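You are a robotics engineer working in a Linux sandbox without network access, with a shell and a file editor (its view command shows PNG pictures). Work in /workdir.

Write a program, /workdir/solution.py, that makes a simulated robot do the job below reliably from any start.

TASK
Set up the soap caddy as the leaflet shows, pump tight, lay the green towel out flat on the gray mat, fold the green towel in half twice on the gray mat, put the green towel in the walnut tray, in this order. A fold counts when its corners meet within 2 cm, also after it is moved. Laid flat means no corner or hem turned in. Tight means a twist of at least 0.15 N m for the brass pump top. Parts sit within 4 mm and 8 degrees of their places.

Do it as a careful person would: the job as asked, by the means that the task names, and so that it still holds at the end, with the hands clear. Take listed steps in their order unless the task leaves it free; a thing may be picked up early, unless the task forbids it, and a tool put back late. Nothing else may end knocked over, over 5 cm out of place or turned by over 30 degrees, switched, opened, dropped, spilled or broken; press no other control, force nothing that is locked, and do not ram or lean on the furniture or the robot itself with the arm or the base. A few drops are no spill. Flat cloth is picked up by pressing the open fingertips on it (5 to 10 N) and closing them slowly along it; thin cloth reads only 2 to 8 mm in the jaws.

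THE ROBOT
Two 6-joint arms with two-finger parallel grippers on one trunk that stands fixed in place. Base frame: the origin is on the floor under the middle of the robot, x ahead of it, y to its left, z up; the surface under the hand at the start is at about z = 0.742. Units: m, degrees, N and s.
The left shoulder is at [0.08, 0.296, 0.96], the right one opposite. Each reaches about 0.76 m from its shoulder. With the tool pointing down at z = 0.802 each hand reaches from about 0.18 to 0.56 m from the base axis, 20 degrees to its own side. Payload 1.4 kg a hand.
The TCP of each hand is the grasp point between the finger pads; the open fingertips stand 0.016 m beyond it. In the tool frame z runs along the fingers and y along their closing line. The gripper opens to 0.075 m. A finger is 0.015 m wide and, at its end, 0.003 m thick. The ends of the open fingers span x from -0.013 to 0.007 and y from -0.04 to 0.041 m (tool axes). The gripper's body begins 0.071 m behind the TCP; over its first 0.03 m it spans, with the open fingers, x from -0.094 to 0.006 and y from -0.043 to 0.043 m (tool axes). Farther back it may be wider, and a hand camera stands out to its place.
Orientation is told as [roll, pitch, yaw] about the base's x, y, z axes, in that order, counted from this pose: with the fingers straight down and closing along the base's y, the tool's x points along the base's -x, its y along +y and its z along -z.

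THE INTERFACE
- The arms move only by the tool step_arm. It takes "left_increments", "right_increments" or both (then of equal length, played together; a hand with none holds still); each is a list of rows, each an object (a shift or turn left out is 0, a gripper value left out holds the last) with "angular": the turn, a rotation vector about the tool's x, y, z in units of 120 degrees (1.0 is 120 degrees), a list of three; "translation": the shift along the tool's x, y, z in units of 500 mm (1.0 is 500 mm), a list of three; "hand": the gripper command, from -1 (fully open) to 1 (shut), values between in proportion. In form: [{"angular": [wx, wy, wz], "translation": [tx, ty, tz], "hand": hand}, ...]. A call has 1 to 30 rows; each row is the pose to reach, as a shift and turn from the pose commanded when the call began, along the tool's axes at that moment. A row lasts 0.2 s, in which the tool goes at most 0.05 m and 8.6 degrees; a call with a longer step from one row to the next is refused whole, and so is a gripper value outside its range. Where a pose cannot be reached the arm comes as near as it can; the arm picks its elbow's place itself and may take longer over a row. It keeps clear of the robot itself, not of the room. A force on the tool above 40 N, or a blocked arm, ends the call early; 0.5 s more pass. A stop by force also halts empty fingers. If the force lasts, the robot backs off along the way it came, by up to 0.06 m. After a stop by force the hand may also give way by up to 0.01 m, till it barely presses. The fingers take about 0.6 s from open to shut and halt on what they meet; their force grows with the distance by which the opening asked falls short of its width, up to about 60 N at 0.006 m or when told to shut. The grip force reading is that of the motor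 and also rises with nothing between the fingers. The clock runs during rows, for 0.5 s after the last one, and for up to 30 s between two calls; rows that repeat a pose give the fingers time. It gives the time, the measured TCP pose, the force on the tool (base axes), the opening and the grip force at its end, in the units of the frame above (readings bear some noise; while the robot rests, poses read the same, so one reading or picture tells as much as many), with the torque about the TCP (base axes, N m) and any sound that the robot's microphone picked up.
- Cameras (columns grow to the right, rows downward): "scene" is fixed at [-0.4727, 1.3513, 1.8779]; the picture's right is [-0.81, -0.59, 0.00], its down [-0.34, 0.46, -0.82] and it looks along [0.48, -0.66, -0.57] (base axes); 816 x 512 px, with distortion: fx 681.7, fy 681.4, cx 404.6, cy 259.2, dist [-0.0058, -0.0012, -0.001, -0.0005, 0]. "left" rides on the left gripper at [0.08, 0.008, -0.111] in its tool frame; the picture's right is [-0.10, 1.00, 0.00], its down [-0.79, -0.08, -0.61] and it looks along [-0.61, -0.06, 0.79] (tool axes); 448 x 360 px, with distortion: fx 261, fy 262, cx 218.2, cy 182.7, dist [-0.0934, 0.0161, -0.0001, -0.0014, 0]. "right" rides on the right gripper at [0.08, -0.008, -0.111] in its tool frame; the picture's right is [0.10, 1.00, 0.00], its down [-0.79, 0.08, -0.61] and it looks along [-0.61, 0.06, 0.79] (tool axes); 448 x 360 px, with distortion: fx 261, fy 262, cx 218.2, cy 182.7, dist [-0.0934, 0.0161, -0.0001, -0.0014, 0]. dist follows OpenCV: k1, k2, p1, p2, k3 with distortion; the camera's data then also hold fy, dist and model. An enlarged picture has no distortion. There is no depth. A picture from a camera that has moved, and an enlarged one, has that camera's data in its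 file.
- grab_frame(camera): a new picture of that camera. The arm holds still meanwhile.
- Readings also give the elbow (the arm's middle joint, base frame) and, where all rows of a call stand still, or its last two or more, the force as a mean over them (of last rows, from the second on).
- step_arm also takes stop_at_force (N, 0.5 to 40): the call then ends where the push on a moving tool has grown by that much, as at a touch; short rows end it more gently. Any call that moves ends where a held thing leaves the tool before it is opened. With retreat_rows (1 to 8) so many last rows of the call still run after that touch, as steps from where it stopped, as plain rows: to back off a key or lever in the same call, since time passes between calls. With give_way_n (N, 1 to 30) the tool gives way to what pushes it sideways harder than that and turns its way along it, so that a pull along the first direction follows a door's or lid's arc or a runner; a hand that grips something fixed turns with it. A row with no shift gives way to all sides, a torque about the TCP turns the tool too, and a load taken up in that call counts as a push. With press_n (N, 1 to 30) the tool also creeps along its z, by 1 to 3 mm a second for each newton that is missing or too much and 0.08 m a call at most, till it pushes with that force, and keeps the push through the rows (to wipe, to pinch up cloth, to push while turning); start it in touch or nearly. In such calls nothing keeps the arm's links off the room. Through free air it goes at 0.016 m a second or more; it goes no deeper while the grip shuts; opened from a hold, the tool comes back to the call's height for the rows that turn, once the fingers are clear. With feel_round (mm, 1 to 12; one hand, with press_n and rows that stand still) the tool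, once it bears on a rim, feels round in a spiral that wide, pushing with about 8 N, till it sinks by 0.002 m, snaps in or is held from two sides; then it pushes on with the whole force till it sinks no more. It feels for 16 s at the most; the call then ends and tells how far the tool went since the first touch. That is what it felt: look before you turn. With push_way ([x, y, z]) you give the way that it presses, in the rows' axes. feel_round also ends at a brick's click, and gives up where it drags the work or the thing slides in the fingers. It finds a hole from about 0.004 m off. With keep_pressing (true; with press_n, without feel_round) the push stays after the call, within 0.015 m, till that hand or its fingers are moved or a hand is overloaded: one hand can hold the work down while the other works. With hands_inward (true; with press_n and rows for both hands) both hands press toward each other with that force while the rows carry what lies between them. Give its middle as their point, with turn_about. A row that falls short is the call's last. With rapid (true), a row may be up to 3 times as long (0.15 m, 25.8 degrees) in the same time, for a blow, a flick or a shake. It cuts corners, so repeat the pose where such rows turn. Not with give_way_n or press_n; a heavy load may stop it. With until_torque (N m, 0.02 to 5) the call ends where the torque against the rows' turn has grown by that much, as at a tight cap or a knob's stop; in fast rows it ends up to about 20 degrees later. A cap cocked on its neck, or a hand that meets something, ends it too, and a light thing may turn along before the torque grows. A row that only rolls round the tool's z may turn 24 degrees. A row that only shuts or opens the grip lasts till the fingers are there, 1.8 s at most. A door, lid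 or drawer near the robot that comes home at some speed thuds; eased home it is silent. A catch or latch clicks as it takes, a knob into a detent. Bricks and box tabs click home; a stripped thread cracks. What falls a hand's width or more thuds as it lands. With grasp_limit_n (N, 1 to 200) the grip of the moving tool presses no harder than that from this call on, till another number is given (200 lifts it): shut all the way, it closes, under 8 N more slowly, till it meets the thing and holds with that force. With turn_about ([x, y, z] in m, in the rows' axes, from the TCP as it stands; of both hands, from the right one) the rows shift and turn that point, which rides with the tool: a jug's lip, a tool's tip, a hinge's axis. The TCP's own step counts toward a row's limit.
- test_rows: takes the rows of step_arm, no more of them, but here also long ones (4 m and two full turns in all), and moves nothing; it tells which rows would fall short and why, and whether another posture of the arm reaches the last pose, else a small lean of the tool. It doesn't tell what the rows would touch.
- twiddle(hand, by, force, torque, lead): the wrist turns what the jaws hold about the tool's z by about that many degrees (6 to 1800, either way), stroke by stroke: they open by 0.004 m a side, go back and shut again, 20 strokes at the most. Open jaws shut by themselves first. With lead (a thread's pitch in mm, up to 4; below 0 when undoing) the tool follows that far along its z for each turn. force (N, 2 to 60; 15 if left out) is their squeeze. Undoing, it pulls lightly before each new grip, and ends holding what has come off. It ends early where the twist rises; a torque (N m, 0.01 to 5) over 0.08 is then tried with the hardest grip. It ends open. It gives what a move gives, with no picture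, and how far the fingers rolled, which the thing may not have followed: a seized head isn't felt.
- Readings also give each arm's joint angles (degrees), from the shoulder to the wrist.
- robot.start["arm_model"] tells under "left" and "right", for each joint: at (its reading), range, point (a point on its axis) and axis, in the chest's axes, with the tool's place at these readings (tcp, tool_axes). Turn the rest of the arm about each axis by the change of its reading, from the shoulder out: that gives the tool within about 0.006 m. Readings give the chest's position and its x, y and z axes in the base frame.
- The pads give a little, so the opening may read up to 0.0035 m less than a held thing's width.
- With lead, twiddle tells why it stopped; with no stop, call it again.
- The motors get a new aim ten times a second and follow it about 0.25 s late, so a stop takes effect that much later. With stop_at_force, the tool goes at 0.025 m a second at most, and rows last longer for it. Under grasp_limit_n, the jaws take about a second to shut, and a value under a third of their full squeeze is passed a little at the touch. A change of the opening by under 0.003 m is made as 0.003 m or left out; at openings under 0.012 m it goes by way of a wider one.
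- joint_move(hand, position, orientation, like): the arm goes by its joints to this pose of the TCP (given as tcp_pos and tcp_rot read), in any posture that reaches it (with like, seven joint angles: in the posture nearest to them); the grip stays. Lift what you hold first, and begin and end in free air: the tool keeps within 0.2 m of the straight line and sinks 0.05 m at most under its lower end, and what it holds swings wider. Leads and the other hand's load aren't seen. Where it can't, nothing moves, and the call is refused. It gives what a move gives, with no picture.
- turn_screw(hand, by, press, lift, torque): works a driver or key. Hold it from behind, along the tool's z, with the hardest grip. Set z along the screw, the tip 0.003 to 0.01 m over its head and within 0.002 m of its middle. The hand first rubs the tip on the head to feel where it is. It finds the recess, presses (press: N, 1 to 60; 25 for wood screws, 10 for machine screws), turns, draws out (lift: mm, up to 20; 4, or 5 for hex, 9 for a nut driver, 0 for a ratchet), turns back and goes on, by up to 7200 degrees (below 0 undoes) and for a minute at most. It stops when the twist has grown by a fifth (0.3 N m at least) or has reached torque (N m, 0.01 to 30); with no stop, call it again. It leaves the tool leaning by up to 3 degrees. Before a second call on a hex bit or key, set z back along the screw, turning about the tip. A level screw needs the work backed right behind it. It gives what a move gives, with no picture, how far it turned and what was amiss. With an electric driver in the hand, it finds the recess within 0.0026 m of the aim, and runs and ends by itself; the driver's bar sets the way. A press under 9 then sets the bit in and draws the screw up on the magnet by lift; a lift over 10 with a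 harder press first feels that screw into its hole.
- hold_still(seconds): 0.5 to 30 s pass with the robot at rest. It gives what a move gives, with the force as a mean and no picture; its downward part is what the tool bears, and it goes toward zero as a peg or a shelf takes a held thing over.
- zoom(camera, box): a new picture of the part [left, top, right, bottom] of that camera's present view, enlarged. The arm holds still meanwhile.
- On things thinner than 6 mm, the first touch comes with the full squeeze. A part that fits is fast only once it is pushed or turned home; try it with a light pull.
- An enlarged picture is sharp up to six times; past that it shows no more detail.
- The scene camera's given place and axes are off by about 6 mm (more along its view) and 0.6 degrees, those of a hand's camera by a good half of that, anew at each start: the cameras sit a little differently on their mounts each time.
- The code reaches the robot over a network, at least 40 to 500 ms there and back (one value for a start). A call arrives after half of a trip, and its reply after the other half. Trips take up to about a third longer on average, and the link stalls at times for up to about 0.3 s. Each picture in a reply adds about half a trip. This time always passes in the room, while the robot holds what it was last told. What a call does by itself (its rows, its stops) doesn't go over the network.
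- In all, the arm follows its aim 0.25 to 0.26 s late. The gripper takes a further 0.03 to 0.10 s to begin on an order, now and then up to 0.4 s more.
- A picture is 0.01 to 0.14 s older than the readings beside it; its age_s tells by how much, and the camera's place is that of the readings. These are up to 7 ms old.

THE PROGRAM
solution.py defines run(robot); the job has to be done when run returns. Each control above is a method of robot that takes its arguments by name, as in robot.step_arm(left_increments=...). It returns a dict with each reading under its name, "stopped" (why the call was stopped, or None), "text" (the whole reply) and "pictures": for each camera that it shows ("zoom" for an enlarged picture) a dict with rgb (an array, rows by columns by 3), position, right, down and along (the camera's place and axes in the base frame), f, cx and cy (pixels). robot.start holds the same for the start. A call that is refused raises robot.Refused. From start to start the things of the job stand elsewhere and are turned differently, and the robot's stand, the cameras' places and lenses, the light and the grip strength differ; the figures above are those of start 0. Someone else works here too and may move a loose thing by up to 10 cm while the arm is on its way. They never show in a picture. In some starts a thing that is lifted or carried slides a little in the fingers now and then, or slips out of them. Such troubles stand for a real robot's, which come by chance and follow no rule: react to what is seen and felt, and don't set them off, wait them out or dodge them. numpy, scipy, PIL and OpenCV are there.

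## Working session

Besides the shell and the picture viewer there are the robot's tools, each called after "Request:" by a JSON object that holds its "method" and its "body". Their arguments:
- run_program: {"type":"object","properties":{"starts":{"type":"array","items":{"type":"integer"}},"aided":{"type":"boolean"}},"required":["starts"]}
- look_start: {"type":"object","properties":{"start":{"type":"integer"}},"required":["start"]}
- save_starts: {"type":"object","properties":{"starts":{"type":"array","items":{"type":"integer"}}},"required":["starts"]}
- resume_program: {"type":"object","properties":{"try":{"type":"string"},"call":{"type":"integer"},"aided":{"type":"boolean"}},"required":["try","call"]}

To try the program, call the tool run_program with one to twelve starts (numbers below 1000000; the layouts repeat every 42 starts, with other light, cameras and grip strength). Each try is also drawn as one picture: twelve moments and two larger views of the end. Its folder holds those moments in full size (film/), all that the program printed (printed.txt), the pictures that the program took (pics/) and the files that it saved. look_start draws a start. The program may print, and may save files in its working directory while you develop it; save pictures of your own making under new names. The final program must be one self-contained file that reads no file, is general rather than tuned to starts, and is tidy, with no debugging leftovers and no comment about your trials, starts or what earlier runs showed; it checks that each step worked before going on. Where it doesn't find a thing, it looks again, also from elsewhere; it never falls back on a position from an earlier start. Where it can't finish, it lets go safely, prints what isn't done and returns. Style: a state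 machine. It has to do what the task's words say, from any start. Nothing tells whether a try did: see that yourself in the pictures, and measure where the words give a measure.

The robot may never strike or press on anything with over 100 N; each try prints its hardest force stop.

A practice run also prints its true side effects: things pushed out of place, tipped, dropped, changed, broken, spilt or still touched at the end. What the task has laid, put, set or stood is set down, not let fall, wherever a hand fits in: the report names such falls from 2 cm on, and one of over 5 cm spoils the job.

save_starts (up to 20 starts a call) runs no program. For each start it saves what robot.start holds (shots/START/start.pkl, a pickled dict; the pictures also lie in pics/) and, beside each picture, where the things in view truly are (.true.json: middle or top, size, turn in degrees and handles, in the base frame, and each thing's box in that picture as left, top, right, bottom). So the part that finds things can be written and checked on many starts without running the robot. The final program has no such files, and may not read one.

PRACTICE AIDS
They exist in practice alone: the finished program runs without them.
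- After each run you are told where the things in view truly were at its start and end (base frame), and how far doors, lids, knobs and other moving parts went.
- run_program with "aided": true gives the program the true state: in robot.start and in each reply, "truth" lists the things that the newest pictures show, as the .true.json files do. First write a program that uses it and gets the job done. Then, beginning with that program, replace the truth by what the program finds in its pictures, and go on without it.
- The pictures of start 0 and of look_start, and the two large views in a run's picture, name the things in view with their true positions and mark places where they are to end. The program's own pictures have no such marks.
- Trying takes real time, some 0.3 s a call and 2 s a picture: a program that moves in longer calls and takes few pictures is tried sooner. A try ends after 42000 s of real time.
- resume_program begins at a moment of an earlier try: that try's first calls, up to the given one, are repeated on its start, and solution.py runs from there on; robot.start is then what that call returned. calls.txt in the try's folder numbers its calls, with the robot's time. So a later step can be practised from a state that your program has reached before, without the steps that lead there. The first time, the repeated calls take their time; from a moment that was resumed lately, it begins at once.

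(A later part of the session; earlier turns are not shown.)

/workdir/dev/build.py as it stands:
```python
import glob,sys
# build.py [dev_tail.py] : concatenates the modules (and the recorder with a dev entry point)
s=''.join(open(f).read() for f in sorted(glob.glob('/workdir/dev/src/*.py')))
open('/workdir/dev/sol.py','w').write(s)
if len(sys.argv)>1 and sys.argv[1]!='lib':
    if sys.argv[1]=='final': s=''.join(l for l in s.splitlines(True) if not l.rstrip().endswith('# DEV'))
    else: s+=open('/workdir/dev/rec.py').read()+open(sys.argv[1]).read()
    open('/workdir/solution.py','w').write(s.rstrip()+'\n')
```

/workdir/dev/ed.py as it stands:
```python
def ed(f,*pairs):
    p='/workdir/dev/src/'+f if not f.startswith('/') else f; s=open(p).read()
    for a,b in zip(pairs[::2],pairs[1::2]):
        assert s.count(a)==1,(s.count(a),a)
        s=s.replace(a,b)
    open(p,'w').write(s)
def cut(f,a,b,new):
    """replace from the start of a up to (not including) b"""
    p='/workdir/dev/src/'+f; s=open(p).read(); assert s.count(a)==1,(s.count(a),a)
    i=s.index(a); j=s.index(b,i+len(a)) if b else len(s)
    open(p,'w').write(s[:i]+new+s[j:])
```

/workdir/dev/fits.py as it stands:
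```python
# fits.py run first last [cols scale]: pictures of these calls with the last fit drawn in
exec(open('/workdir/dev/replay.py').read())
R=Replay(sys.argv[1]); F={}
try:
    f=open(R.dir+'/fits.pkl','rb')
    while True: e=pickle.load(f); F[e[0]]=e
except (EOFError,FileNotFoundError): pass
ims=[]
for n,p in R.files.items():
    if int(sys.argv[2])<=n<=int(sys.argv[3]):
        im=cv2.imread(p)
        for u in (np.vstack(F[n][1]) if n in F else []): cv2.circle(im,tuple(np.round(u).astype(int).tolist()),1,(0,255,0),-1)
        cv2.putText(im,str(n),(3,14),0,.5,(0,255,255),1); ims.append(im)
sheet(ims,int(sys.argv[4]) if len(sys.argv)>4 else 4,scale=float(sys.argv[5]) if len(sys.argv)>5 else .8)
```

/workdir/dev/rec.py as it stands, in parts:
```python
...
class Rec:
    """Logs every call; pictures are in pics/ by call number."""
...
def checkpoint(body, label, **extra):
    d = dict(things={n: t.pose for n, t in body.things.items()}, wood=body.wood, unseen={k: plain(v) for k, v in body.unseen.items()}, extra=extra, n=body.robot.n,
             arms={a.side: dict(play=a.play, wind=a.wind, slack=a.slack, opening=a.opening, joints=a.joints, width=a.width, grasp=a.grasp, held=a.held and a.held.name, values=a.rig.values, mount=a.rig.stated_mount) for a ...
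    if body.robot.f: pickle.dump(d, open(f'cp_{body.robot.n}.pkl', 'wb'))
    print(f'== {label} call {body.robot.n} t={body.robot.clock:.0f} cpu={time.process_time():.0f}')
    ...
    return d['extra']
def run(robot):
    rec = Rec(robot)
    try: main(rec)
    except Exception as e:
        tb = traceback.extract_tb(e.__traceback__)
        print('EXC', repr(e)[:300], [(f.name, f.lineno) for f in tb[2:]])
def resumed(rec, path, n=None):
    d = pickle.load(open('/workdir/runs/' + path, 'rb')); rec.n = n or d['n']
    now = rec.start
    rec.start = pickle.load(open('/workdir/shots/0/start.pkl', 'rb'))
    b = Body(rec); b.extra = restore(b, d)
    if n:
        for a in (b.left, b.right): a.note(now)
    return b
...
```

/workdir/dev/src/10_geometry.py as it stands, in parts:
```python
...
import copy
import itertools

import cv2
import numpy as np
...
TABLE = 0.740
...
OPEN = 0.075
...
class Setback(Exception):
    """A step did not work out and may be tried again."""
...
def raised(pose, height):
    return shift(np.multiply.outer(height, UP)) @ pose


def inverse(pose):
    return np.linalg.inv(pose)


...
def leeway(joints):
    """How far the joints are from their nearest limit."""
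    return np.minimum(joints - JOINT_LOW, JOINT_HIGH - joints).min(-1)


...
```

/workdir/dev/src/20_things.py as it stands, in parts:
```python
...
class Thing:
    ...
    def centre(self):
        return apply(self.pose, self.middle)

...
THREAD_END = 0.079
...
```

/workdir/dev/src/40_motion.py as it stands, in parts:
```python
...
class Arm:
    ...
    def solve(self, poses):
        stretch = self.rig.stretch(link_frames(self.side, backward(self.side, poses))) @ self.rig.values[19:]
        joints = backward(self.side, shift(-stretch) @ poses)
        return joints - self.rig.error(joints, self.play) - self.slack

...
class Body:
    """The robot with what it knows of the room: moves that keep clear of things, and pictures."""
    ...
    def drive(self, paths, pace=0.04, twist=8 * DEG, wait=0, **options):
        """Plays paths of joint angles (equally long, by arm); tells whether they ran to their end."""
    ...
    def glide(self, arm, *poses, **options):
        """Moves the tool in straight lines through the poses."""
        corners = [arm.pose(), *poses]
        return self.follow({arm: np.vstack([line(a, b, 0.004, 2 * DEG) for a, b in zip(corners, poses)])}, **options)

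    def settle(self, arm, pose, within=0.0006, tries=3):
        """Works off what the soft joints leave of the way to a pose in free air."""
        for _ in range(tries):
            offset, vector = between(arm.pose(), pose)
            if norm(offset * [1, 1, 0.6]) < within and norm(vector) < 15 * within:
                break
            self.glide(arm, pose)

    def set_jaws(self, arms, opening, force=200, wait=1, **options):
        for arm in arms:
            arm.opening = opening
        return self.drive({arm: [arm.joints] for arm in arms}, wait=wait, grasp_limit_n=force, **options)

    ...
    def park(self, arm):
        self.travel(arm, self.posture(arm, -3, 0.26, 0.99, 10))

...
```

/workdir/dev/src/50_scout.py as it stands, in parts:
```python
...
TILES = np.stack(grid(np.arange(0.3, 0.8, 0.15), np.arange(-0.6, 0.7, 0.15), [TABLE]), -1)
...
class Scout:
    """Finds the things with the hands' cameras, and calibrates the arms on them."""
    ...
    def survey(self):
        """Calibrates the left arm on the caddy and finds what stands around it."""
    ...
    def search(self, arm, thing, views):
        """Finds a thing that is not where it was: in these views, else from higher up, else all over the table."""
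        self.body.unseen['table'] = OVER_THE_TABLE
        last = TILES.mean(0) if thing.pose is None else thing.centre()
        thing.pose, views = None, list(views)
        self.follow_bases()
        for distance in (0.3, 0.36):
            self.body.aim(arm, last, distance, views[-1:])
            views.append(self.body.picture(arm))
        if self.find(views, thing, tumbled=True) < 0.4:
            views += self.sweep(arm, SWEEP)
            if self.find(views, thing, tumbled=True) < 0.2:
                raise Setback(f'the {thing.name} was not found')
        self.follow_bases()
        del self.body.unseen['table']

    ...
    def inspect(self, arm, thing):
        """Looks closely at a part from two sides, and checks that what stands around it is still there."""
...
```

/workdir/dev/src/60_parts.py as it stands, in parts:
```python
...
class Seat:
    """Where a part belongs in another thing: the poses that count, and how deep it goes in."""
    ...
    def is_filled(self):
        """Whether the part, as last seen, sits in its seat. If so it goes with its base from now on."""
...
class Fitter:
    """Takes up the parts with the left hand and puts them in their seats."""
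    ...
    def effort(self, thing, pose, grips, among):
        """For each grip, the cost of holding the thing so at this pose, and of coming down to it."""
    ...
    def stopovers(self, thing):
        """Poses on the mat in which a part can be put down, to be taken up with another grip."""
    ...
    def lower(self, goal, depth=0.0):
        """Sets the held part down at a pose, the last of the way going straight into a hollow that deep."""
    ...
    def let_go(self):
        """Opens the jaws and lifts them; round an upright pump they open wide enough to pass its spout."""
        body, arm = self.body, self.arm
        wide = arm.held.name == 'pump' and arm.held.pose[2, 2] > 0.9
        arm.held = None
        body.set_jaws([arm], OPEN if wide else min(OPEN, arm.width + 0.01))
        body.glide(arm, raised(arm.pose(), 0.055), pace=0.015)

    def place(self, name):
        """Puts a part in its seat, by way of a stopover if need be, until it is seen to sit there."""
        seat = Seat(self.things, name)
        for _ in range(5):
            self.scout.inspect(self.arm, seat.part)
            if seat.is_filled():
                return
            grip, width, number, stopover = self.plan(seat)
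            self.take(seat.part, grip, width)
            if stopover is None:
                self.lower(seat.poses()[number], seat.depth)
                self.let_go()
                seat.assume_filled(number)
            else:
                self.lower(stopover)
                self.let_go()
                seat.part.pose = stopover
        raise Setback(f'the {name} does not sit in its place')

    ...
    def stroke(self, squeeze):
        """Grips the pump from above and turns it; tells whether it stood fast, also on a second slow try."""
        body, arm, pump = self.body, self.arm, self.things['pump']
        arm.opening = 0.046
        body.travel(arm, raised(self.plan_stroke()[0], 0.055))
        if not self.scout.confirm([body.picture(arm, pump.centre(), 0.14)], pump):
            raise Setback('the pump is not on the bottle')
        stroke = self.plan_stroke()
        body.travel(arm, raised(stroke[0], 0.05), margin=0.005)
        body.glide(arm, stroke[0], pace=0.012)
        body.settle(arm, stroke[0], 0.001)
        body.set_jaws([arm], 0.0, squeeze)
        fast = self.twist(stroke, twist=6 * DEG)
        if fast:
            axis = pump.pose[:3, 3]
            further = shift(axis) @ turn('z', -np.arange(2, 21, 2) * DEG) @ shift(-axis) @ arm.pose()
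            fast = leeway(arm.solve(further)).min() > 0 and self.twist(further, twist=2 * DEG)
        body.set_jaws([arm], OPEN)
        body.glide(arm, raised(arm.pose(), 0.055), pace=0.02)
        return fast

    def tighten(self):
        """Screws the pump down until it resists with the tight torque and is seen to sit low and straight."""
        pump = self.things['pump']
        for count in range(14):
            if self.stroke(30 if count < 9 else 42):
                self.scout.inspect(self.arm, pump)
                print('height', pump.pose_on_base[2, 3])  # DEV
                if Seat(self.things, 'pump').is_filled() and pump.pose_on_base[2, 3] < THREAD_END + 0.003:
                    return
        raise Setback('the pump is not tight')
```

Request:
{"method": "run_program", "body": {"starts": [0], "aided": true}}

```text
start 0: the program ran to its end; ended at 392 s after 287 calls; force stops 0; side effects: none; picture: runs/023_start0/film.png
truly, at the start (base frame, m): square soap bottle middle [0.246, 0.501, 0.785], turned -20.0 degrees; votive candle middle [0.324, 0.486, 0.765], turned -176.0 degrees; soap dish middle [0.208, 0.345, 0.749], turned -14.0 degrees; guest soap middle [0.222, 0.265, 0.751], turned 6.0 degrees; brass pump top middle [0.443, 0.532, 0.755], turned -149.0 degrees; green towel middle [0.533, -0.331, 0.759], its own corners [[0.515, -0.233, 0.743], [0.481, -0.344, 0.743], [0.479, -0.415, 0.763], [0.588, -0.232, 0.743]], 34% lying open; gray mat top [0.355, 0.005, 0.742], turned -90.0 degrees; walnut tray top [0.293, -0.38, 0.746], turned -101.0 degrees; marble soap caddy middle [0.35, 0.31, 0.751], turned -90.0 degrees; pump stand middle [0.399, 0.433, 0.76], turned -90.0 degrees; soap caddy leaflet middle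 [0.685, 0.189, 0.873], turned -96.0 degrees; walnut tray middle [0.293, -0.38, 0.751], turned -101.0 degrees
truly, at the end (base frame, m): square soap bottle middle [0.383, 0.344, 0.793], turned -91.0 degrees; votive candle middle [0.384, 0.273, 0.779], turned 116.0 degrees; soap dish middle [0.318, 0.31, 0.765], turned -90.0 degrees; guest soap middle [0.316, 0.31, 0.776], turned -90.0 degrees; brass pump top middle [0.389, 0.338, 0.831], turned -48.0 degrees; green towel middle [0.533, -0.331, 0.759], its own corners [[0.515, -0.233, 0.743], [0.481, -0.344, 0.743], [0.479, -0.415, 0.763], [0.588, -0.232, 0.743]], 34% lying open; gray mat top [0.355, 0.005, 0.742], turned -90.0 degrees; walnut tray top [0.293, -0.38, 0.746], turned -101.0 degrees; marble soap caddy middle [0.35, 0.31, 0.751], turned -90.0 degrees; walnut tray middle [0.293, -0.38, 0.751], turned -101.0 degrees; pump stand middle [0.399, 0.433, 0.76], turned -90.0 degrees; soap caddy leaflet middle [0.685, 0.189, 0.873], turned -96.0 degrees
3.7 -8.3] [-1.4  1.   0.5 16.8]
plan pump 3.5 1.3 9
confirm pump 0.77 [ 0.2  0.2 -0.1 -0.2]
confirm pump 0.74 [ 0.3 -0.   0.1 -4.8]
 grip 0.0289 H 0.64 [-0.4 -0.9 -0. ] B 0.0 1 H 0.58 [ 0.4 -0.9 53.7] B 0.0 2 H 0.61 [-0.1  0.   1.5] down [-0.   1.4 -1. ]
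confirm pump 0.64 0.63 [-0.3 -0.  -1.7] [ -0.7   0.   -0.4 -40.1]
 filled True [-0.7  0.   0. ] [1.  0.6 0. ]
== pump call 119 t=161 cpu=40
confirm pump 0.53 [ 0.1 -0.2  0.2 27.9]
 twist 194 confirm pump 0.47 [  1.    0.4   0.2 -18.4]
 twist 195 confirm pump 0.5 [ 0.  -0.1  0.2 19.5]
 twist 194 confirm pump 0.45 [  0.1   0.    0.1 -15.5]
 twist 194 confirm pump 0.5 [0.  0.8 0.1 1.7]
   [167] stopped in row 23 (left hand): the torque grew by the amount asked; the commanded pose is now the measured one
 twist 125    [168] stopped in row 4 (left hand): the torque grew by the amount asked; the commanded pose is now the measured one
 twist 1 confirm pump 0.61 0.62 [ -0.8   3.1 -17.9] [-0.4 -1.  -0.1 27.1]
height 0.07888624279830947
 filled True [ 0.  -0.  -0.2] [0.2 0.4 0. ]
== tighten call 176 t=270 cpu=42
confirm candle 0.81 0.81 [1.5 7.8 1.3] [-1.2  0.7  0.  -0. ]
plan candle 0.1 0.0 9
confirm candle 0.71 [-0.5  1.   0.  -0. ]
confirm candle 0.72 [ 1.  -0.2  0.   0. ]
 grip 0.041 SLID 0.2 H 0.62 [ -3.7  22.6 -42.4] B 0.72 6 H 0.58 [ 1.   0.5 17.5] B 0.68 6 H 0.56 [ 2.1  0.1 48.6] down [-1.6  1.1  0.3]
confirm candle 0.8 0.81 [  0.  -29.5 -19.4] [ 0.1  0.1 -0.   0. ]
 filled True [ 0.1  0.1 -0. ] [-0.  0.  0.]
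== candle call 214 t=307 cpu=46
confirm dish 0.68 0.67 [ 1.3  2.4 10.4] [ 0.  -0.3  0.1  4.7]
plan dish 4.4 1.7 0
confirm dish 0.62 [-0.8  0.5 -0.  -6.9]
confirm dish 0.51 [-1.1  0.4  0.   4.1]
 grip 0.0558 H 0.51 [-0.2  0.5 12.2] B 0.65 2 H 0.62 [ 0.  -0.  -0.3] B 0.65 3 H 0.63 [-0.   0.2 -2.2] down [-0.3 -0.3 -0.6]
confirm dish 0.82 0.84 [-0.5 -4.9 12.6] [ 0.2 -0.1  0.   8. ]
 filled True [ 0.2 -0.1  0. ] [-0.   0.   0.5]
== dish call 251 t=339 cpu=48
confirm soap 0.53 0.53 [ 2.2  1.8 16.1] [ 0.  -2.9  0.1 -4.1]
plan soap 2.6 1.0 0
confirm soap 0.56 [-1.   1.   0.1 -0.8]
confirm soap 0.54 [-0.2  0.9  0.   2.7]
 grip 0.0394 H 0.34 [ 0.4 -0.2 30. ] B 0.68 3 H 0.35 [ 0.7 -0.6 21.6] B 0.67 3 H 0.37 [ -0.3   0.1 -23.3] down [0.1 0.8 2. ]
   [278] the left tool went since the first touch: [-0.0001, -0.0003, -0.0011]
 felt [-0.3  0.3  0.3]
confirm soap 0.48 0.47 [  1.9 -20.3  20.4] [-1.7 -0.7  0.   0.9]
 filled True [-1.7 -0.7  0. ] [-0.  0.  0.]
== soap call 286 t=388 cpu=51
== parked call 287 t=392 cpu=51
```

```bash
cd /workdir/dev && python - <<'E'
from ed import *
ed('50_scout.py',"        last = TILES.mean(0) if thing.pose is None else thing.centre()\n","        last = np.append((arm.pose() if thing.pose is None else thing.pose)[:2, 3], TABLE)\n")
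ed('60_parts.py','''    def place(self, name):''','''    def set_aside(self):
        """Puts down on the mat what the hand still holds."""
        arm, thing = self.arm, self.arm.held
        grip = SimpleNamespace(poses=inverse(arm.grasp)[None], widths=np.array([arm.width]), costs=np.zeros(1))
        poses = self.stopovers(thing)
        pose = poses[np.argmin([self.effort(thing, pose, grip, grip.costs) for pose in poses])]
        self.lower(pose)
        self.let_go()
        thing.pose = pose

    def place(self, name):''',
'''        body.glide(arm, raised(arm.pose(), 0.055), pace=0.015)

''','''        body.rise(arm)

''',"        body.glide(arm, raised(arm.pose(), 0.055), pace=0.02)\n","        body.rise(arm)\n")
ed('10_geometry.py',"import itertools\n","import itertools\nfrom types import SimpleNamespace\n")
ed('40_motion.py','''    def settle(self''','''    def rise(self, arm, height=0.055):
        """Lifts the tool straight up, as far of that height as it reaches."""
        path = arm.solve(raised(arm.pose(), np.arange(0.005, height + 0.001, 0.005)))
        reachable = np.append(leeway(path) >= min(0, leeway(arm.joints)), False).argmin()
        if reachable:
            self.drive({arm: path[:reachable]}, pace=0.015)

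    def settle(self''')
open('src/90_job.py','w').write('''# ---------------------------------------------------------------- the job

class Job:
    """The state machine. Each state does its step, checks it, and gives the next state.

    After a setback the hands are freed and the state is tried again, a few times at most.
    """
    TRIES = 5

    def __init__(self, robot):
        self.body = Body(robot)
        self.scout = Scout(self.body)
        self.fitter = Fitter(self.body, self.scout)
        self.troubles = (Setback, robot.Refused)
        self.states = {
            'find the things': self.find_things,
            'seat the bottle': lambda: self.seat('bottle', 'set the pump on'),
            'set the pump on': lambda: self.seat('pump', 'tighten the pump'),
            'tighten the pump': self.tighten_pump,
            'seat the candle': lambda: self.seat('candle', 'seat the dish'),
            'seat the dish': lambda: self.seat('dish', 'seat the soap'),
            'seat the soap': lambda: self.seat('soap', None),
        }

    def find_things(self):
        self.scout.survey()
        return 'seat the bottle'

    def seat(self, name, following):
        self.fitter.place(name)
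        return following

    def tighten_pump(self):
        return 'seat the candle' if self.fitter.tighten() else 'set the pump on'

    def free_hands(self):
        """Sets down what is held, opens the jaws and lifts them clear."""
        body = self.body
        if body.left.held and body.left.width > 0.012:
            body.rise(body.left)
            self.fitter.set_aside()
        for arm in (body.left, body.right):
            if arm.held:
                arm.held.pose, arm.held = None, None
            if arm.pose()[2, 3] < TABLE + 0.15:
                body.set_jaws([arm], min(OPEN, arm.width + 0.012))
                body.rise(arm, 0.08)

    def run(self, state='find the things'):
        tries, upset = Counter(), False
        while state and tries[state] < self.TRIES:
            tries[state] += 1
            try:
                if upset:
                    self.free_hands()
                checkpoint(self.body, state)  # DEV
                state, upset = self.states[state](), False
            except self.troubles as trouble:
                print(f'Setback in "{state}": {trouble}')
                upset = True
        if state:
            steps = list(self.states)
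            print('Not done:', ', '.join(steps[steps.index(state):]))


def run(robot):
    Job(robot).run()
''')
ed('10_geometry.py',"import itertools\n","import itertools\nfrom collections import Counter\n")
cut('60_parts.py','    def tighten(self',None,'''    def tighten(self):
        """Screws the pump down until it resists with the tight torque; tells whether it then sits low and straight."""
        pump, seat = self.things['pump'], Seat(self.things, 'pump')
        for count in range(14):
            fast = self.stroke(30 if count < 9 else 42)
            if fast or count % 7 == 6:
                self.scout.inspect(self.arm, pump)
                if not seat.is_filled():
                    return False
                print('height', pump.pose_on_base[2, 3])  # DEV
                if fast and pump.pose_on_base[2, 3] < THREAD_END + 0.003:
                    return True
        raise Setback('the pump is not tight')


''')
cut('../rec.py','def run(robot):','def resumed','''class Tee:
    def __init__(s): s.f, s.out, s.buf = open('out.txt', 'w'), sys.stdout, ''
    def write(s, t):
        s.f.write(t); s.f.flush(); s.buf += t
        *lines, s.buf = s.buf.split('\\n')
        for l in lines:
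            for key in ('EXC', 'Setback', 'Not done', 'lost', 'SLID', '!!', 'filled False'):
                if key in l: s.out.write(l[l.index(key):][:(400 if key in ('EXC', '!!') else 90)] + '\\n'); break
    def flush(s): pass
def run(robot):
    rec = Rec(robot); sys.stdout = tee = Tee()
    try: main(rec)
    except Exception as e:
        tb = traceback.extract_tb(e.__traceback__)
        print('EXC', repr(e)[:300], [(f.name, f.lineno) for f in tb[2:]])
    print(); sys.stdout = tee.out
''')
E
cat > t_job.py <<'E'
def main(rec):
    j=Job(rec); j.run(); j.body.park(j.body.left); checkpoint(j.body,'end')
E
python build.py t_job.py; grep -n "zoom" ../runs/023_start0/calls.txt | sed -n 60,80p | tr '\n' ' '; python fits.py 023_start0 183 205 4 0.5
```

```text
182:182 275.7 s zoom 184:184 279.3 s zoom 188:188 282.4 s zoom 194:194 289.3 s zoom 196:196 294.0 s zoom 197:197 294.2 s zoom 200:200 295.9 s zoom 201:201 296.2 s zoom 210:210 304.2 s zoom 211:211 304.3 s zoom 213:213 307.1 s zoom 214:214 307.2 s zoom 216:216 309.2 s zoom 217:217 309.3 s zoom 219:219 311.5 s zoom 220:220 311.6 s zoom 222:222 313.8 s zoom 225:225 315.9 s zoom 229:229 321.1 s zoom 231:231 324.2 s zoom 232:232 324.4 s zoom 
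```

View /workdir/dev/a.png

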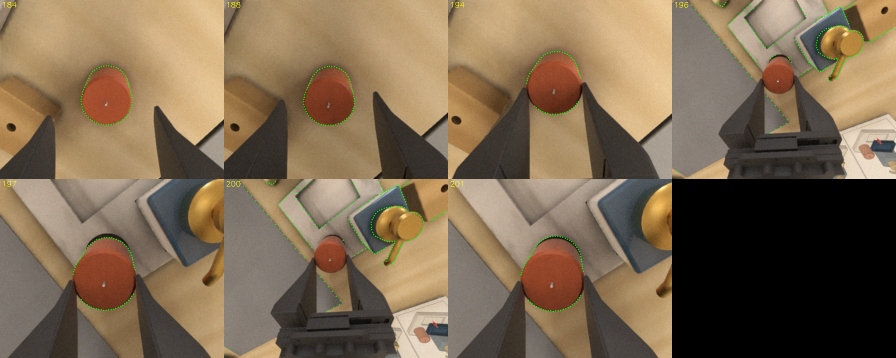

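Request:
{"method": "run_program", "body": {"starts": [5,15,19,23,36,39], "aided": true}}

```text
start 5: the program ran to its end; ended at 257 s after 140 calls; force stops 0; side effects: none; picture: runs/024_start5/film.png
truly, at the start (base frame, m): square soap bottle middle [0.437, 0.489, 0.785], turned 96.0 degrees; votive candle middle [0.353, 0.336, 0.765], turned -108.0 degrees; soap dish middle [0.349, 0.428, 0.749], turned 1.0 degrees; guest soap middle [0.365, 0.246, 0.751], turned 7.0 degrees; brass pump top middle [0.701, 0.358, 0.755], turned -171.0 degrees; green towel middle [0.707, -0.348, 0.759], its own corners [[0.738, -0.268, 0.743], [0.652, -0.336, 0.743], [0.642, -0.389, 0.78], [0.781, -0.262, 0.743]], 32% lying open; gray mat top [0.505, 0.005, 0.742], turned -90.0 degrees; walnut tray top [0.417, -0.347, 0.746], turned -83.0 degrees; pump stand middle [0.549, 0.433, 0.76], turned -90.0 degrees; marble soap caddy middle [0.5, 0.31, 0.751], turned -90.0 degrees; walnut tray middle [0.417, -0.347, 0.751], turned -83.0 degrees
truly, at the end (base frame, m): square soap bottle middle [0.533, 0.344, 0.793], turned 90.0 degrees; votive candle middle [0.353, 0.336, 0.765], turned -108.0 degrees; soap dish middle [0.349, 0.428, 0.749], turned 1.0 degrees; guest soap middle [0.365, 0.246, 0.751], turned 7.0 degrees; brass pump top middle [0.701, 0.358, 0.755], turned -171.0 degrees; green towel middle [0.707, -0.348, 0.759], its own corners [[0.738, -0.268, 0.743], [0.652, -0.336, 0.743], [0.642, -0.389, 0.78], [0.781, -0.262, 0.743]], 32% lying open; gray mat top [0.505, 0.005, 0.742], turned -90.0 degrees; walnut tray top [0.417, -0.347, 0.746], turned -83.0 degrees; walnut tray middle [0.417, -0.347, 0.751], turned -83.0 degrees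; marble soap caddy middle [0.5, 0.31, 0.751], turned -90.0 degrees; pump stand middle [0.562, 0.432, 0.76], turned -98.0 degrees
Setback in "seat the bottle": the left arm was stopped on its way
lost stand
Setback in "set the pump on": no way to take the pump
Setback in "set the pump on": no way to take the pump
Setback in "set the pump on": no way to take the pump
Setback in "set the pump on": no way to take the pump
Setback in "set the pump on": no way to take the pump
Not done: set the pump on, tighten the pump, seat the candle, seat the dish, seat the soap

start 15: the program ran to its end; ended at 301 s after 169 calls; force stops 0; side effects: soap pump is still touched; picture: runs/024_start15/film.png
truly, at the start (base frame, m): square soap bottle middle [0.415, 0.508, 0.785], turned -51.0 degrees; votive candle middle [0.362, 0.348, 0.765], turned -99.0 degrees; soap dish middle [0.395, 0.423, 0.749], turned 3.0 degrees; guest soap middle [0.379, 0.26, 0.751], turned 2.0 degrees; brass pump top middle [0.642, 0.376, 0.757], turned -52.0 degrees; green towel middle [0.644, -0.403, 0.76], its own corners [[0.646, -0.315, 0.743], [0.584, -0.401, 0.743], [0.584, -0.457, 0.765], [0.714, -0.323, 0.743]], 35% lying open; gray mat top [0.505, 0.005, 0.742], turned -90.0 degrees; walnut tray top [0.433, -0.364, 0.746], turned -105.0 degrees; marble soap caddy middle [0.5, 0.31, 0.751], turned -90.0 degrees; walnut tray middle [0.433, -0.364, 0.751], turned -105.0 degrees
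truly, at the end (base frame, m): square soap bottle middle [0.309, 0.288, 0.932], turned -95.0 degrees; votive candle middle [0.362, 0.348, 0.765], turned -99.0 degrees; soap dish middle [0.395, 0.423, 0.749], turned 3.0 degrees; guest soap middle [0.379, 0.26, 0.751], turned 2.0 degrees; brass pump top middle [0.328, 0.287, 0.975], turned -5.0 degrees; green towel middle [0.644, -0.403, 0.76], its own corners [[0.646, -0.315, 0.743], [0.584, -0.401, 0.743], [0.584, -0.457, 0.765], [0.714, -0.323, 0.743]], 35% lying open; gray mat top [0.505, 0.005, 0.742], turned -90.0 degrees; walnut tray top [0.433, -0.364, 0.746], turned -105.0 degrees; walnut tray middle [0.433, -0.364, 0.751], turned -105.0 degrees; marble soap caddy middle [0.5, 0.31, 0.751], turned -90.0 degrees; pump stand middle [0.677, 0.352, 0.76], turned -65.0 degrees
filled False [12.2  4.6  2.4] [-2.6  9.   0. ]
Setback in "set the pump on": no clear way for the left arm
Setback in "set the pump on": no clear way for the left arm
Setback in "set the pump on": no clear way for the left arm
Setback in "set the pump on": no clear way for the left arm
Setback in "set the pump on": no clear way for the left arm
Not done: set the pump on, tighten the pump, seat the candle, seat the dish, seat the soap

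start 19: the program ran to its end; ended at 770 s after 519 calls; force stops 0; side effects: none; picture: runs/024_start19/film.png
truly, at the start (base frame, m): square soap bottle middle [0.176, 0.631, 0.785], turned 9.0 degrees; votive candle middle [0.294, 0.575, 0.765], turned 88.0 degrees; soap dish middle [0.206, 0.536, 0.749], turned 12.0 degrees; guest soap middle [0.236, 0.412, 0.751], turned 1.0 degrees; brass pump top middle [0.351, 0.57, 0.759], turned -7.0 degrees; green towel middle [0.53, -0.187, 0.762], its own corners [[0.528, -0.093, 0.743], [0.472, -0.185, 0.743], [0.465, -0.245, 0.766], [0.588, -0.112, 0.743]], 33% lying open; gray mat top [0.355, 0.155, 0.742], turned -90.0 degrees; walnut tray top [0.294, -0.233, 0.746], turned -74.0 degrees; marble soap caddy middle [0.35, 0.46, 0.751], turned -90.0 degrees; walnut tray middle [0.294, -0.233, 0.751], turned -74.0 degrees; pump stand middle [0.399, 0.583, 0.76], turned -90.0 degrees
truly, at the end (base frame, m): square soap bottle middle [0.383, 0.494, 0.793], turned -91.0 degrees; votive candle middle [0.384, 0.423, 0.779], turned 33.0 degrees; soap dish middle [0.318, 0.461, 0.765], turned -90.0 degrees; guest soap middle [0.319, 0.46, 0.776], turned -90.0 degrees; brass pump top middle [0.375, 0.489, 0.831], turned -149.0 degrees; green towel middle [0.53, -0.187, 0.762], its own corners [[0.528, -0.093, 0.743], [0.472, -0.185, 0.743], [0.465, -0.245, 0.766], [0.588, -0.112, 0.743]], 33% lying open; gray mat top [0.355, 0.155, 0.742], turned -90.0 degrees; walnut tray top [0.294, -0.233, 0.746], turned -74.0 degrees; walnut tray middle [0.294, -0.233, 0.751], turned -74.0 degrees; marble soap caddy middle [0.35, 0.46, 0.751], turned -90.0 degrees; pump stand middle [0.399, 0.583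, 0.76], turned -90.0 degrees; soap caddy leaflet middle [0.695, 0.258, 0.873], turned -90.0 degrees
filled False [2.  0.8 2.9] [-4.5 10.3  0. ]
filled False [ 2.4 -1.1  2.7] [3.5 9.2 0. ]
filled False [3.3 4.3 2.7] [-2.6 -9.2  0. ]
SLID 0.25 H 0.55 [  6.5   3.1 229.2] B 0.73 1 H 0.59 [  0.3  -1.7 -40.5] B 0.72 2 H 0.58 [
Setback in "set the pump on": the pump does not sit in its place
filled False [2.  1.5 2.1] [-8.2  8.   0. ]
filled False [-0.8  0.4  2.6] [-2.5 -7.6  0. ]

start 23: the program ran to its end; ended at 496 s after 307 calls; force stops 0; side effects: none; picture: runs/024_start23/film.png
truly, at the start (base frame, m): square soap bottle middle [0.37, 0.43, 0.785], turned -94.0 degrees; votive candle middle [0.291, 0.359, 0.765], turned -90.0 degrees; soap dish middle [0.349, 0.523, 0.749], turned 69.0 degrees; guest soap middle [0.272, 0.303, 0.751], turned 0.0 degrees; brass pump top middle [0.483, 0.42, 0.785], turned -140.0 degrees; green towel middle [0.607, -0.347, 0.76], its own corners [[0.611, -0.243, 0.743], [0.551, -0.343, 0.743], [0.516, -0.474, 0.75], [0.694, -0.274, 0.743]], 38% lying open; gray mat top [0.405, 0.005, 0.742], turned -90.0 degrees; walnut tray top [0.352, -0.376, 0.746], turned -98.0 degrees; pump stand middle [0.458, 0.438, 0.76], turned -99.0 degrees; marble soap caddy middle [0.4, 0.31, 0.751], turned -90.0 degrees; walnut tray middle [0.352, -0.376, 0.751], turned -98.0 degrees
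truly, at the end (base frame, m): square soap bottle middle [0.434, 0.344, 0.793], turned -92.0 degrees; votive candle middle [0.433, 0.273, 0.779], turned -143.0 degrees; soap dish middle [0.368, 0.311, 0.765], turned -90.0 degrees; guest soap middle [0.369, 0.309, 0.776], turned -90.0 degrees; brass pump top middle [0.442, 0.344, 0.831], turned 0.0 degrees; green towel middle [0.607, -0.347, 0.76], its own corners [[0.611, -0.243, 0.743], [0.551, -0.343, 0.743], [0.516, -0.474, 0.75], [0.694, -0.274, 0.743]], 38% lying open; gray mat top [0.405, 0.005, 0.742], turned -90.0 degrees; walnut tray top [0.352, -0.376, 0.746], turned -98.0 degrees; marble soap caddy middle [0.4, 0.31, 0.751], turned -91.0 degrees; walnut tray middle [0.352, -0.376, 0.751], turned -98.0 degrees; pump stand middle [0.456, 0.438, 0.76], turned -100.0 degrees; soap caddy leaflet middle [0.675, 0.305, 0.873], turned -78.0 degrees
lost candle

start 36: the program ran to its end; ended at 473 s after 324 calls; force stops 0; side effects: none; picture: runs/024_start36/film.png
truly, at the start (base frame, m): square soap bottle middle [0.458, 0.564, 0.785], turned -78.0 degrees; votive candle middle [0.304, 0.376, 0.765], turned -90.0 degrees; soap dish middle [0.313, 0.466, 0.749], turned -21.0 degrees; guest soap middle [0.324, 0.317, 0.751], turned -1.0 degrees; brass pump top middle [0.707, 0.431, 0.755], turned -150.0 degrees; green towel middle [0.613, -0.348, 0.759], its own corners [[0.642, -0.263, 0.743], [0.561, -0.337, 0.743], [0.553, -0.39, 0.783], [0.707, -0.274, 0.743]], 34% lying open; gray mat top [0.455, 0.055, 0.742], turned -90.0 degrees; walnut tray top [0.379, -0.308, 0.746], turned -85.0 degrees; pump stand middle [0.499, 0.483, 0.76], turned -90.0 degrees; walnut tray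 middle [0.379, -0.308, 0.751], turned -85.0 degrees; marble soap caddy middle [0.45, 0.36, 0.751], turned -90.0 degrees
truly, at the end (base frame, m): square soap bottle middle [0.483, 0.394, 0.793], turned -90.0 degrees; votive candle middle [0.483, 0.323, 0.779], turned 177.0 degrees; soap dish middle [0.418, 0.36, 0.765], turned -90.0 degrees; guest soap middle [0.418, 0.36, 0.776], turned 90.0 degrees; brass pump top middle [0.489, 0.388, 0.831], turned -44.0 degrees; green towel middle [0.613, -0.348, 0.759], its own corners [[0.642, -0.263, 0.743], [0.561, -0.337, 0.743], [0.553, -0.39, 0.783], [0.707, -0.274, 0.743]], 34% lying open; gray mat top [0.455, 0.055, 0.742], turned -90.0 degrees; walnut tray top [0.379, -0.308, 0.746], turned -85.0 degrees; walnut tray middle [0.379, -0.308, 0.751], turned -85.0 degrees; marble soap caddy middle [0.45, 0.36, 0.751], turned -90.0 degrees; pump stand middle [0.499, 0.483, 0.76], turned -90.0 degrees
Setback in "set the pump on": a move lies beyond the left arm's reach

start 39: the program ran to its end; ended at 688 s after 416 calls; force stops 0; side effects: none; picture: runs/024_start39/film.png
truly, at the start (base frame, m): square soap bottle middle [0.229, 0.662, 0.785], turned -5.0 degrees; votive candle middle [0.221, 0.473, 0.765], turned -93.0 degrees; soap dish middle [0.242, 0.585, 0.749], turned -12.0 degrees; guest soap middle [0.21, 0.4, 0.751], turned 13.0 degrees; brass pump top middle [0.505, 0.511, 0.759], turned -128.0 degrees; green towel middle [0.548, -0.214, 0.759], its own corners [[0.513, -0.127, 0.743], [0.497, -0.239, 0.743], [0.525, -0.322, 0.765], [0.603, -0.108, 0.743]], 34% lying open; gray mat top [0.355, 0.155, 0.742], turned -90.0 degrees; walnut tray top [0.32, -0.202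, 0.746], turned -85.0 degrees; marble soap caddy middle [0.35, 0.46, 0.751], turned -90.0 degrees; walnut tray middle [0.32, -0.202, 0.751], turned -85.0 degrees; pump stand middle [0.491, 0.474, 0.76], turned -113.0 degrees
truly, at the end (base frame, m): square soap bottle middle [0.383, 0.494, 0.793], turned -90.0 degrees; votive candle middle [0.384, 0.423, 0.779], turned 172.0 degrees; soap dish middle [0.318, 0.46, 0.765], turned 90.0 degrees; guest soap middle [0.317, 0.461, 0.776], turned -90.0 degrees; brass pump top middle [0.392, 0.491, 0.831], turned -18.0 degrees; green towel middle [0.548, -0.214, 0.759], its own corners [[0.513, -0.127, 0.743], [0.497, -0.239, 0.743], [0.525, -0.322, 0.765], [0.603, -0.108, 0.743]], 34% lying open; gray mat top [0.355, 0.155, 0.742], turned -90.0 degrees; walnut tray top [0.32, -0.202, 0.746], turned -85.0 degrees; walnut tray middle [0.32, -0.202, 0.751], turned -85.0 degrees; marble soap caddy middle [0.35, 0.46, 0.751], turned -90.0 degrees; pump stand middle [0.491, 0.474, 0.76], turned -113.0 degrees; soap caddy leaflet middle [0.699, 0.286, 0.873], turned -95.0 degrees
Setback in "set the pump on": a move lies beyond the left arm's reach
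Setback in "seat the candle": the left arm was stopped on its way
Setback in "seat the candle": the left arm was stopped on its way
Setback in "seat the candle": the candle slipped out of the jaws
Setback in "seat the dish": the left arm was stopped on its way
Setback in "seat the dish": the dish slipped out of the jaws
```

```bash
cd /workdir/runs; sed -n '/seat the bottle/,/set the pump/p' 024_start5/out.txt | cut -c1-220 | head -24; echo; sed -n '/== seat the candle/,$p' 024_start39/out.txt | grep -v '^confirm' | cut -c1-200
```

```text
== seat the bottle call 35 t=63 cpu=39
confirm bottle 0.61 0.61 [ 1.9  3.  -0.5] [-3.   1.1  0.  -2.4]
plan bottle 0.0 0.0 0
confirm bottle 0.67 [ 2.4  0.2  0.1 -5.6]
confirm bottle 0.6 [-0.  -1.2  0.  -3. ]
 grip 0.0498 H 0.44 [ 0.   0.3 -1. ]   [53] stopped in row 6 (left hand): the held thing left the tool; the commanded pose is now the measured one
Setback in "seat the bottle": the left arm was stopped on its way
== seat the bottle call 55 t=127 cpu=40
lost stand
confirm bottle 0.67 0.65 [1.9 1.3 1.7] [-0.6 -1.   0.  -5.4]
plan bottle 0.0 0.0 0
confirm bottle 0.67 [ 1.9 -0.1  0.1 -6.9]
confirm bottle 0.6 [-1.1 -0.3  0.   3.7]
 grip 0.0498 H 0.43 [-0.3  0.4 -6.9] B 0.82 4 H 0.42 [ 0.8 -1.  -4.8] B 0.81 6 H 0.4 [-0.2  0.7  9.5] down [-0.4 -0.9  1.3]
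confirm bottle 0.44 0.67 [ 1.5  2.3 -0.8] [0.3 0.1 1.4 5.9]
 filled True [0.3 0.1 1.4] [ 0.1 -0.   0.3]
== set the pump on call 101 t=189 cpu=44

== seat the candle call 221 t=404 cpu=58
plan candle 0.1 0.0 9
 grip 0.041 H 0.56 [ 0.1  0.8 14.2]   [240] heard: thud | stopped in row 10 (left hand): the held thing left the tool; the commanded pose is now the measured one
Setback in "seat the candle": the left arm was stopped on its way
== seat the candle call 240 t=435 cpu=60
plan candle 0.3 0.2 7
 grip 0.041 H 0.6 [ 0.1  1.1 15.3]   [260] heard: thud | stopped in row 14 (left hand): the held thing left the tool; the commanded pose is now the measured one
Setback in "seat the candle": the left arm was stopped on its way
 B 0.08 4Setback in "seat the candle": the candle slipped out of the jaws
== seat the candle call 265 t=477 cpu=64
plan candle 5.6 3.7 3
 grip 0.0411 H 0.69 [ 1.3 -1.4 -1. ] B 0.69 4 H 0.63 [ 0.1 -0.1  2.9] B 0.49 6 H 0.57 [ 0.1 -0.1  6.5] down [-0.6 -0.  -0.6]
 filled True [-0.8 -0.2 -0. ] [-0. -0.  0.]
== seat the dish call 309 t=538 cpu=69
plan dish 4.1 0.2 0
 grip 0.0558 H 0.63 [-0.1 -0.1  3.1]   [326] heard: thud | stopped in row 8 (left hand): the held thing left the tool; the commanded pose is now the measured one
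Setback in "seat the dish": the left arm was stopped on its way
 B 0.0 5Setback in "seat the dish": the dish slipped out of the jaws
== seat the dish call 331 t=572 cpu=70
plan dish 4.1 0.2 1
 grip 0.0556 H 0.68 [ 0.8 -0.1  2.8] B 0.72 5 H 0.66 [ 0.1 -0.2  1. ] B 0.71 6 H 0.66 [ 0.  -0.   0.6] down [-2.3 -0.6  4.2]
   [368] the left tool went since the first touch: [0.002, 0.0002, -0.0054] | stopped in row 4 (left hand): it sank and bears again, or is held from two sides; the commanded pose is now the measured o
 felt [-0.5 -0.3 -0.8]
 filled True [-0.3  0.3 -0. ] [-0.   0.   0.2]
== seat the soap call 376 t=635 cpu=72
plan soap 2.8 1.0 1
 grip 0.0393 H 0.32 [ 0.5  0.7 28.6] B 0.71 3 H 0.36 [ 0.1 -0.4 -3.8] B 0.71 3 H 0.38 [ 0.  -0.3 -6.9] down [-0.2  0.7  0.6]
 filled True [-0.6  0.6  0.1] [ 0.  0. -0.]
== end call 416 t=688 cpu=75
```

```bash
cd /workdir/runs && for s in 15 19; do sed -n '/== set the pump/,/== tighten/p' 024_start$s/out.txt | grep -v '^confirm' | sed 's/the left tool went since the first touch//; s/; the commanded pose.*//' | cut -c1-200 | head -34; echo; done; for s in 23 36 39; do sed -n '/== set the pump/,/== tighten/p' 024_start$s/out.txt | grep -v '^confirm' | sed 's/the left tool went since the first touch//; s/; the commanded pose.*//' | cut -c1-200; done
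```

```text
== set the pump on call 76 t=157 cpu=41
plan pump 5.6 2.5 None
 grip 0.0191 H 0.74 [   1.6    2.4 -262.3] B 0.03 7 H 0.7 [  -0.8   -0.1 -109.7] B 0.07 8 H 0.69 [  0.3  -0.4 -42. ] down [ 5.5 -0.7  3.7]
plan pump 1.8 0.5 0
 grip 0.0288 H 0.55 [ 2.7 -1.6 30.5] B 0.75 9 H 0.57 [ 1.3 -1.5 16.6] B 0.77 10 H 0.55 [ 0.7 -0.7 10.8] down [-0.1 -0.5  2.5]
   [146] : [0.0015, 0.0029, -0.0007]
 felt [ 1.6  6.5 -0.5]
 filled False [12.2  4.6  2.4] [-2.6  9.   0. ]
plan pump 0.2 0.1 1
 grip 0.0292 H 0.33 [-0.8  2.4  9.3]Setback in "set the pump on": no clear way for the left arm
Setback in "set the pump on": no clear way for the left arm
Setback in "set the pump on": no clear way for the left arm
Setback in "set the pump on": no clear way for the left arm
Setback in "set the pump on": no clear way for the left arm
Not done: set the pump on, tighten the pump, seat the candle, seat the dish, seat the soap
== end call 169 t=301 cpu=53


== set the pump on call 72 t=119 cpu=42
plan pump 7.6 4.3 None
 grip 0.019 H 0.7 [-1.7  2.1 14. ] B 0.0 1 H 0.7 [ -0.3   0.5 -74.6] B 0.0 2 H 0.7 [ -0.    0.  -10.6] down [-0.7 -0.3 -2.2]
plan pump 2.4 1.3 8
 grip 0.0291 H 0.49 [ 4.5 -4.5 49.2] B 0.75 2 H 0.55 [ 0.8 -0.9  7.3] B 0.77 3 H 0.54 [-0.2  0.1 -3.9] down [1.3 0.1 8.7]
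   [142] : [0.0001, -0.0006, -0.0001]
 felt [0.8 1.3 7.7]
 filled False [2.  0.8 2.9] [-4.5 10.3  0. ]
plan pump 0.0 0.0 8
 grip 0.0289 H 0.55 [-0.5  0.1 12.5] B 0.72 2 H 0.56 [ -0.1  -0.3 -13.2] B 0.73 3 H 0.58 [-0.   0.  -0.9] down [ 0.3 -0.6  2.6]
   [180] : [0.0, -0.0006, 0.0]
 felt [-0.1 -1.8  2.1]
 filled False [ 2.4 -1.1  2.7] [3.5 9.2 0. ]
plan pump 0.0 0.0 8
 grip 0.0291 H 0.46 [ 0.5 -0.1 25.8] B 0.75 2 H 0.53 [  0.1  -0.7 -17.7] B 0.75 2 H 0.51 [ 0.2 -0.2 -2. ] down [0.5 0.5 2.9]
   [219] : [0.0001, -0.0005, 0.0001]
 felt [ 0.5 -0.1  2.3]
 filled False [3.3 4.3 2.7] [-2.6 -9.2  0. ]
plan pump 0.1 0.1 8
 grip 0.0291 SLID 0.25 H 0.55 [  6.5   3.1 229.2] B 0.73 1 H 0.59 [  0.3  -1.7 -40.5] B 0.72 2 H 0.58 [  0.2  -0.8 -16.8] down [1.9 1.4 3. ]
   [254] : [0.0002, -0.0006, -0.0001]
 felt [ 2.1 -0.5  2.2]
Setback in "set the pump on": the pump does not sit in its place
== set the pump on call 256 t=399 cpu=65
 filled False [2.  1.5 2.1] [-8.2  8.   0. ]
plan pump 0.0 0.0 8
 grip 0.0291 H 0.57 [-0.4  0.1 -0.7] B 0.73 2 H 0.56 [-0.2  0.1 -6.4] B 0.74 2 H 0.57 [ 0.1 -0.1 -2.2] down [-1.8 -0.   2.6]
   [292] : [0.0002, -0.0004, -0.0003]
 felt [-1.3 -0.8  1.6]
 filled False [-0.8  0.4  2.6] [-2.5 -7.6  0. ]
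plan pump 0.0 0.0 8
 grip 0.0291 H 0.38 [0.8 0.2 6.8] B 0.76 3 H 0.36 [-0.1  0.2  2.6] B 0.77 3 H 0.37 [ 0. -0.  1.] down [-1.3 -0.3 -1.2]
 filled True [-0.2  0.1  0. ] [-0.4  0.1  0. ]
== tighten the pump call 335 t=507 cpu=75

== set the pump on call 73 t=126 cpu=41
plan pump 1.1 1.1 12
 grip 0.029 H 0.57 [-0.3  0.1  8.3] B 0.76 3 H 0.6 [  0.2  -0.8 -23.3] B 0.77 3 H 0.59 [ 0.2 -0.3 -5.3] down [ 0.2 -0.8 -0.8]
 filled True [-0.4 -0.4  0. ] [ 0.6 -0.5  0. ]
== tighten the pump call 117 t=176 cpu=45
== set the pump on call 75 t=120 cpu=40
plan pump 6.4 2.6 None
 grip 0.0192Setback in "set the pump on": a move lies beyond the left arm's reach
 B 0.0 0 H 0.62 [ 2.5 -0.2 47.6] B 0.0 0 H 0.62 [ 0.1 -0.3 -6.6] down [-1.4  0.3 -1. ]
== set the pump on call 110 t=162 cpu=44
plan pump 2.8 0.8 9
 grip 0.0286 H 0.66 [-0.3 -0.4  3.5] B 0.0 1 H 0.59 [ -0.3   0.5 -10.1] B 0.0 4 H 0.59 [ 0.1 -0.1 -0.3] down [0.4 0.3 2. ]
   [143] : [0.0007, -0.0004, -0.0012]
 felt [ 3.   0.4 -3.4]
 filled True [ 0.2 -0.5  0. ] [-0.1  0.8  0. ]
== tighten the pump call 151 t=227 cpu=48
== set the pump on call 70 t=133 cpu=41
plan pump 5.8 2.1 None
Setback in "set the pump on": a move lies beyond the left arm's reach
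== set the pump on call 80 t=152 cpu=45
plan pump 6.4 2.3 None
 grip 0.0192 H 0.73 [ -2.2   1.8 -36.6] B 0.0 0 H 0.6 [  0.8  -1.2 -49.6] B 0.0 0 H 0.62 [-0.7  1.  37.2] down [-0.4  0.  -2.3]
plan pump 3.3 1.0 11
 grip 0.0289 H 0.67 [0.4 1.5 7.4] B 0.0 1 H 0.66 [-0.1  0.1  3.1] B 0.0 1 H 0.67 [ 0.1 -0.1 -1.7] down [-0.3  0.2 -0. ]
 filled True [-0.  0.  0.] [0.4 0.7 0. ]
== tighten the pump call 154 t=256 cpu=55
```

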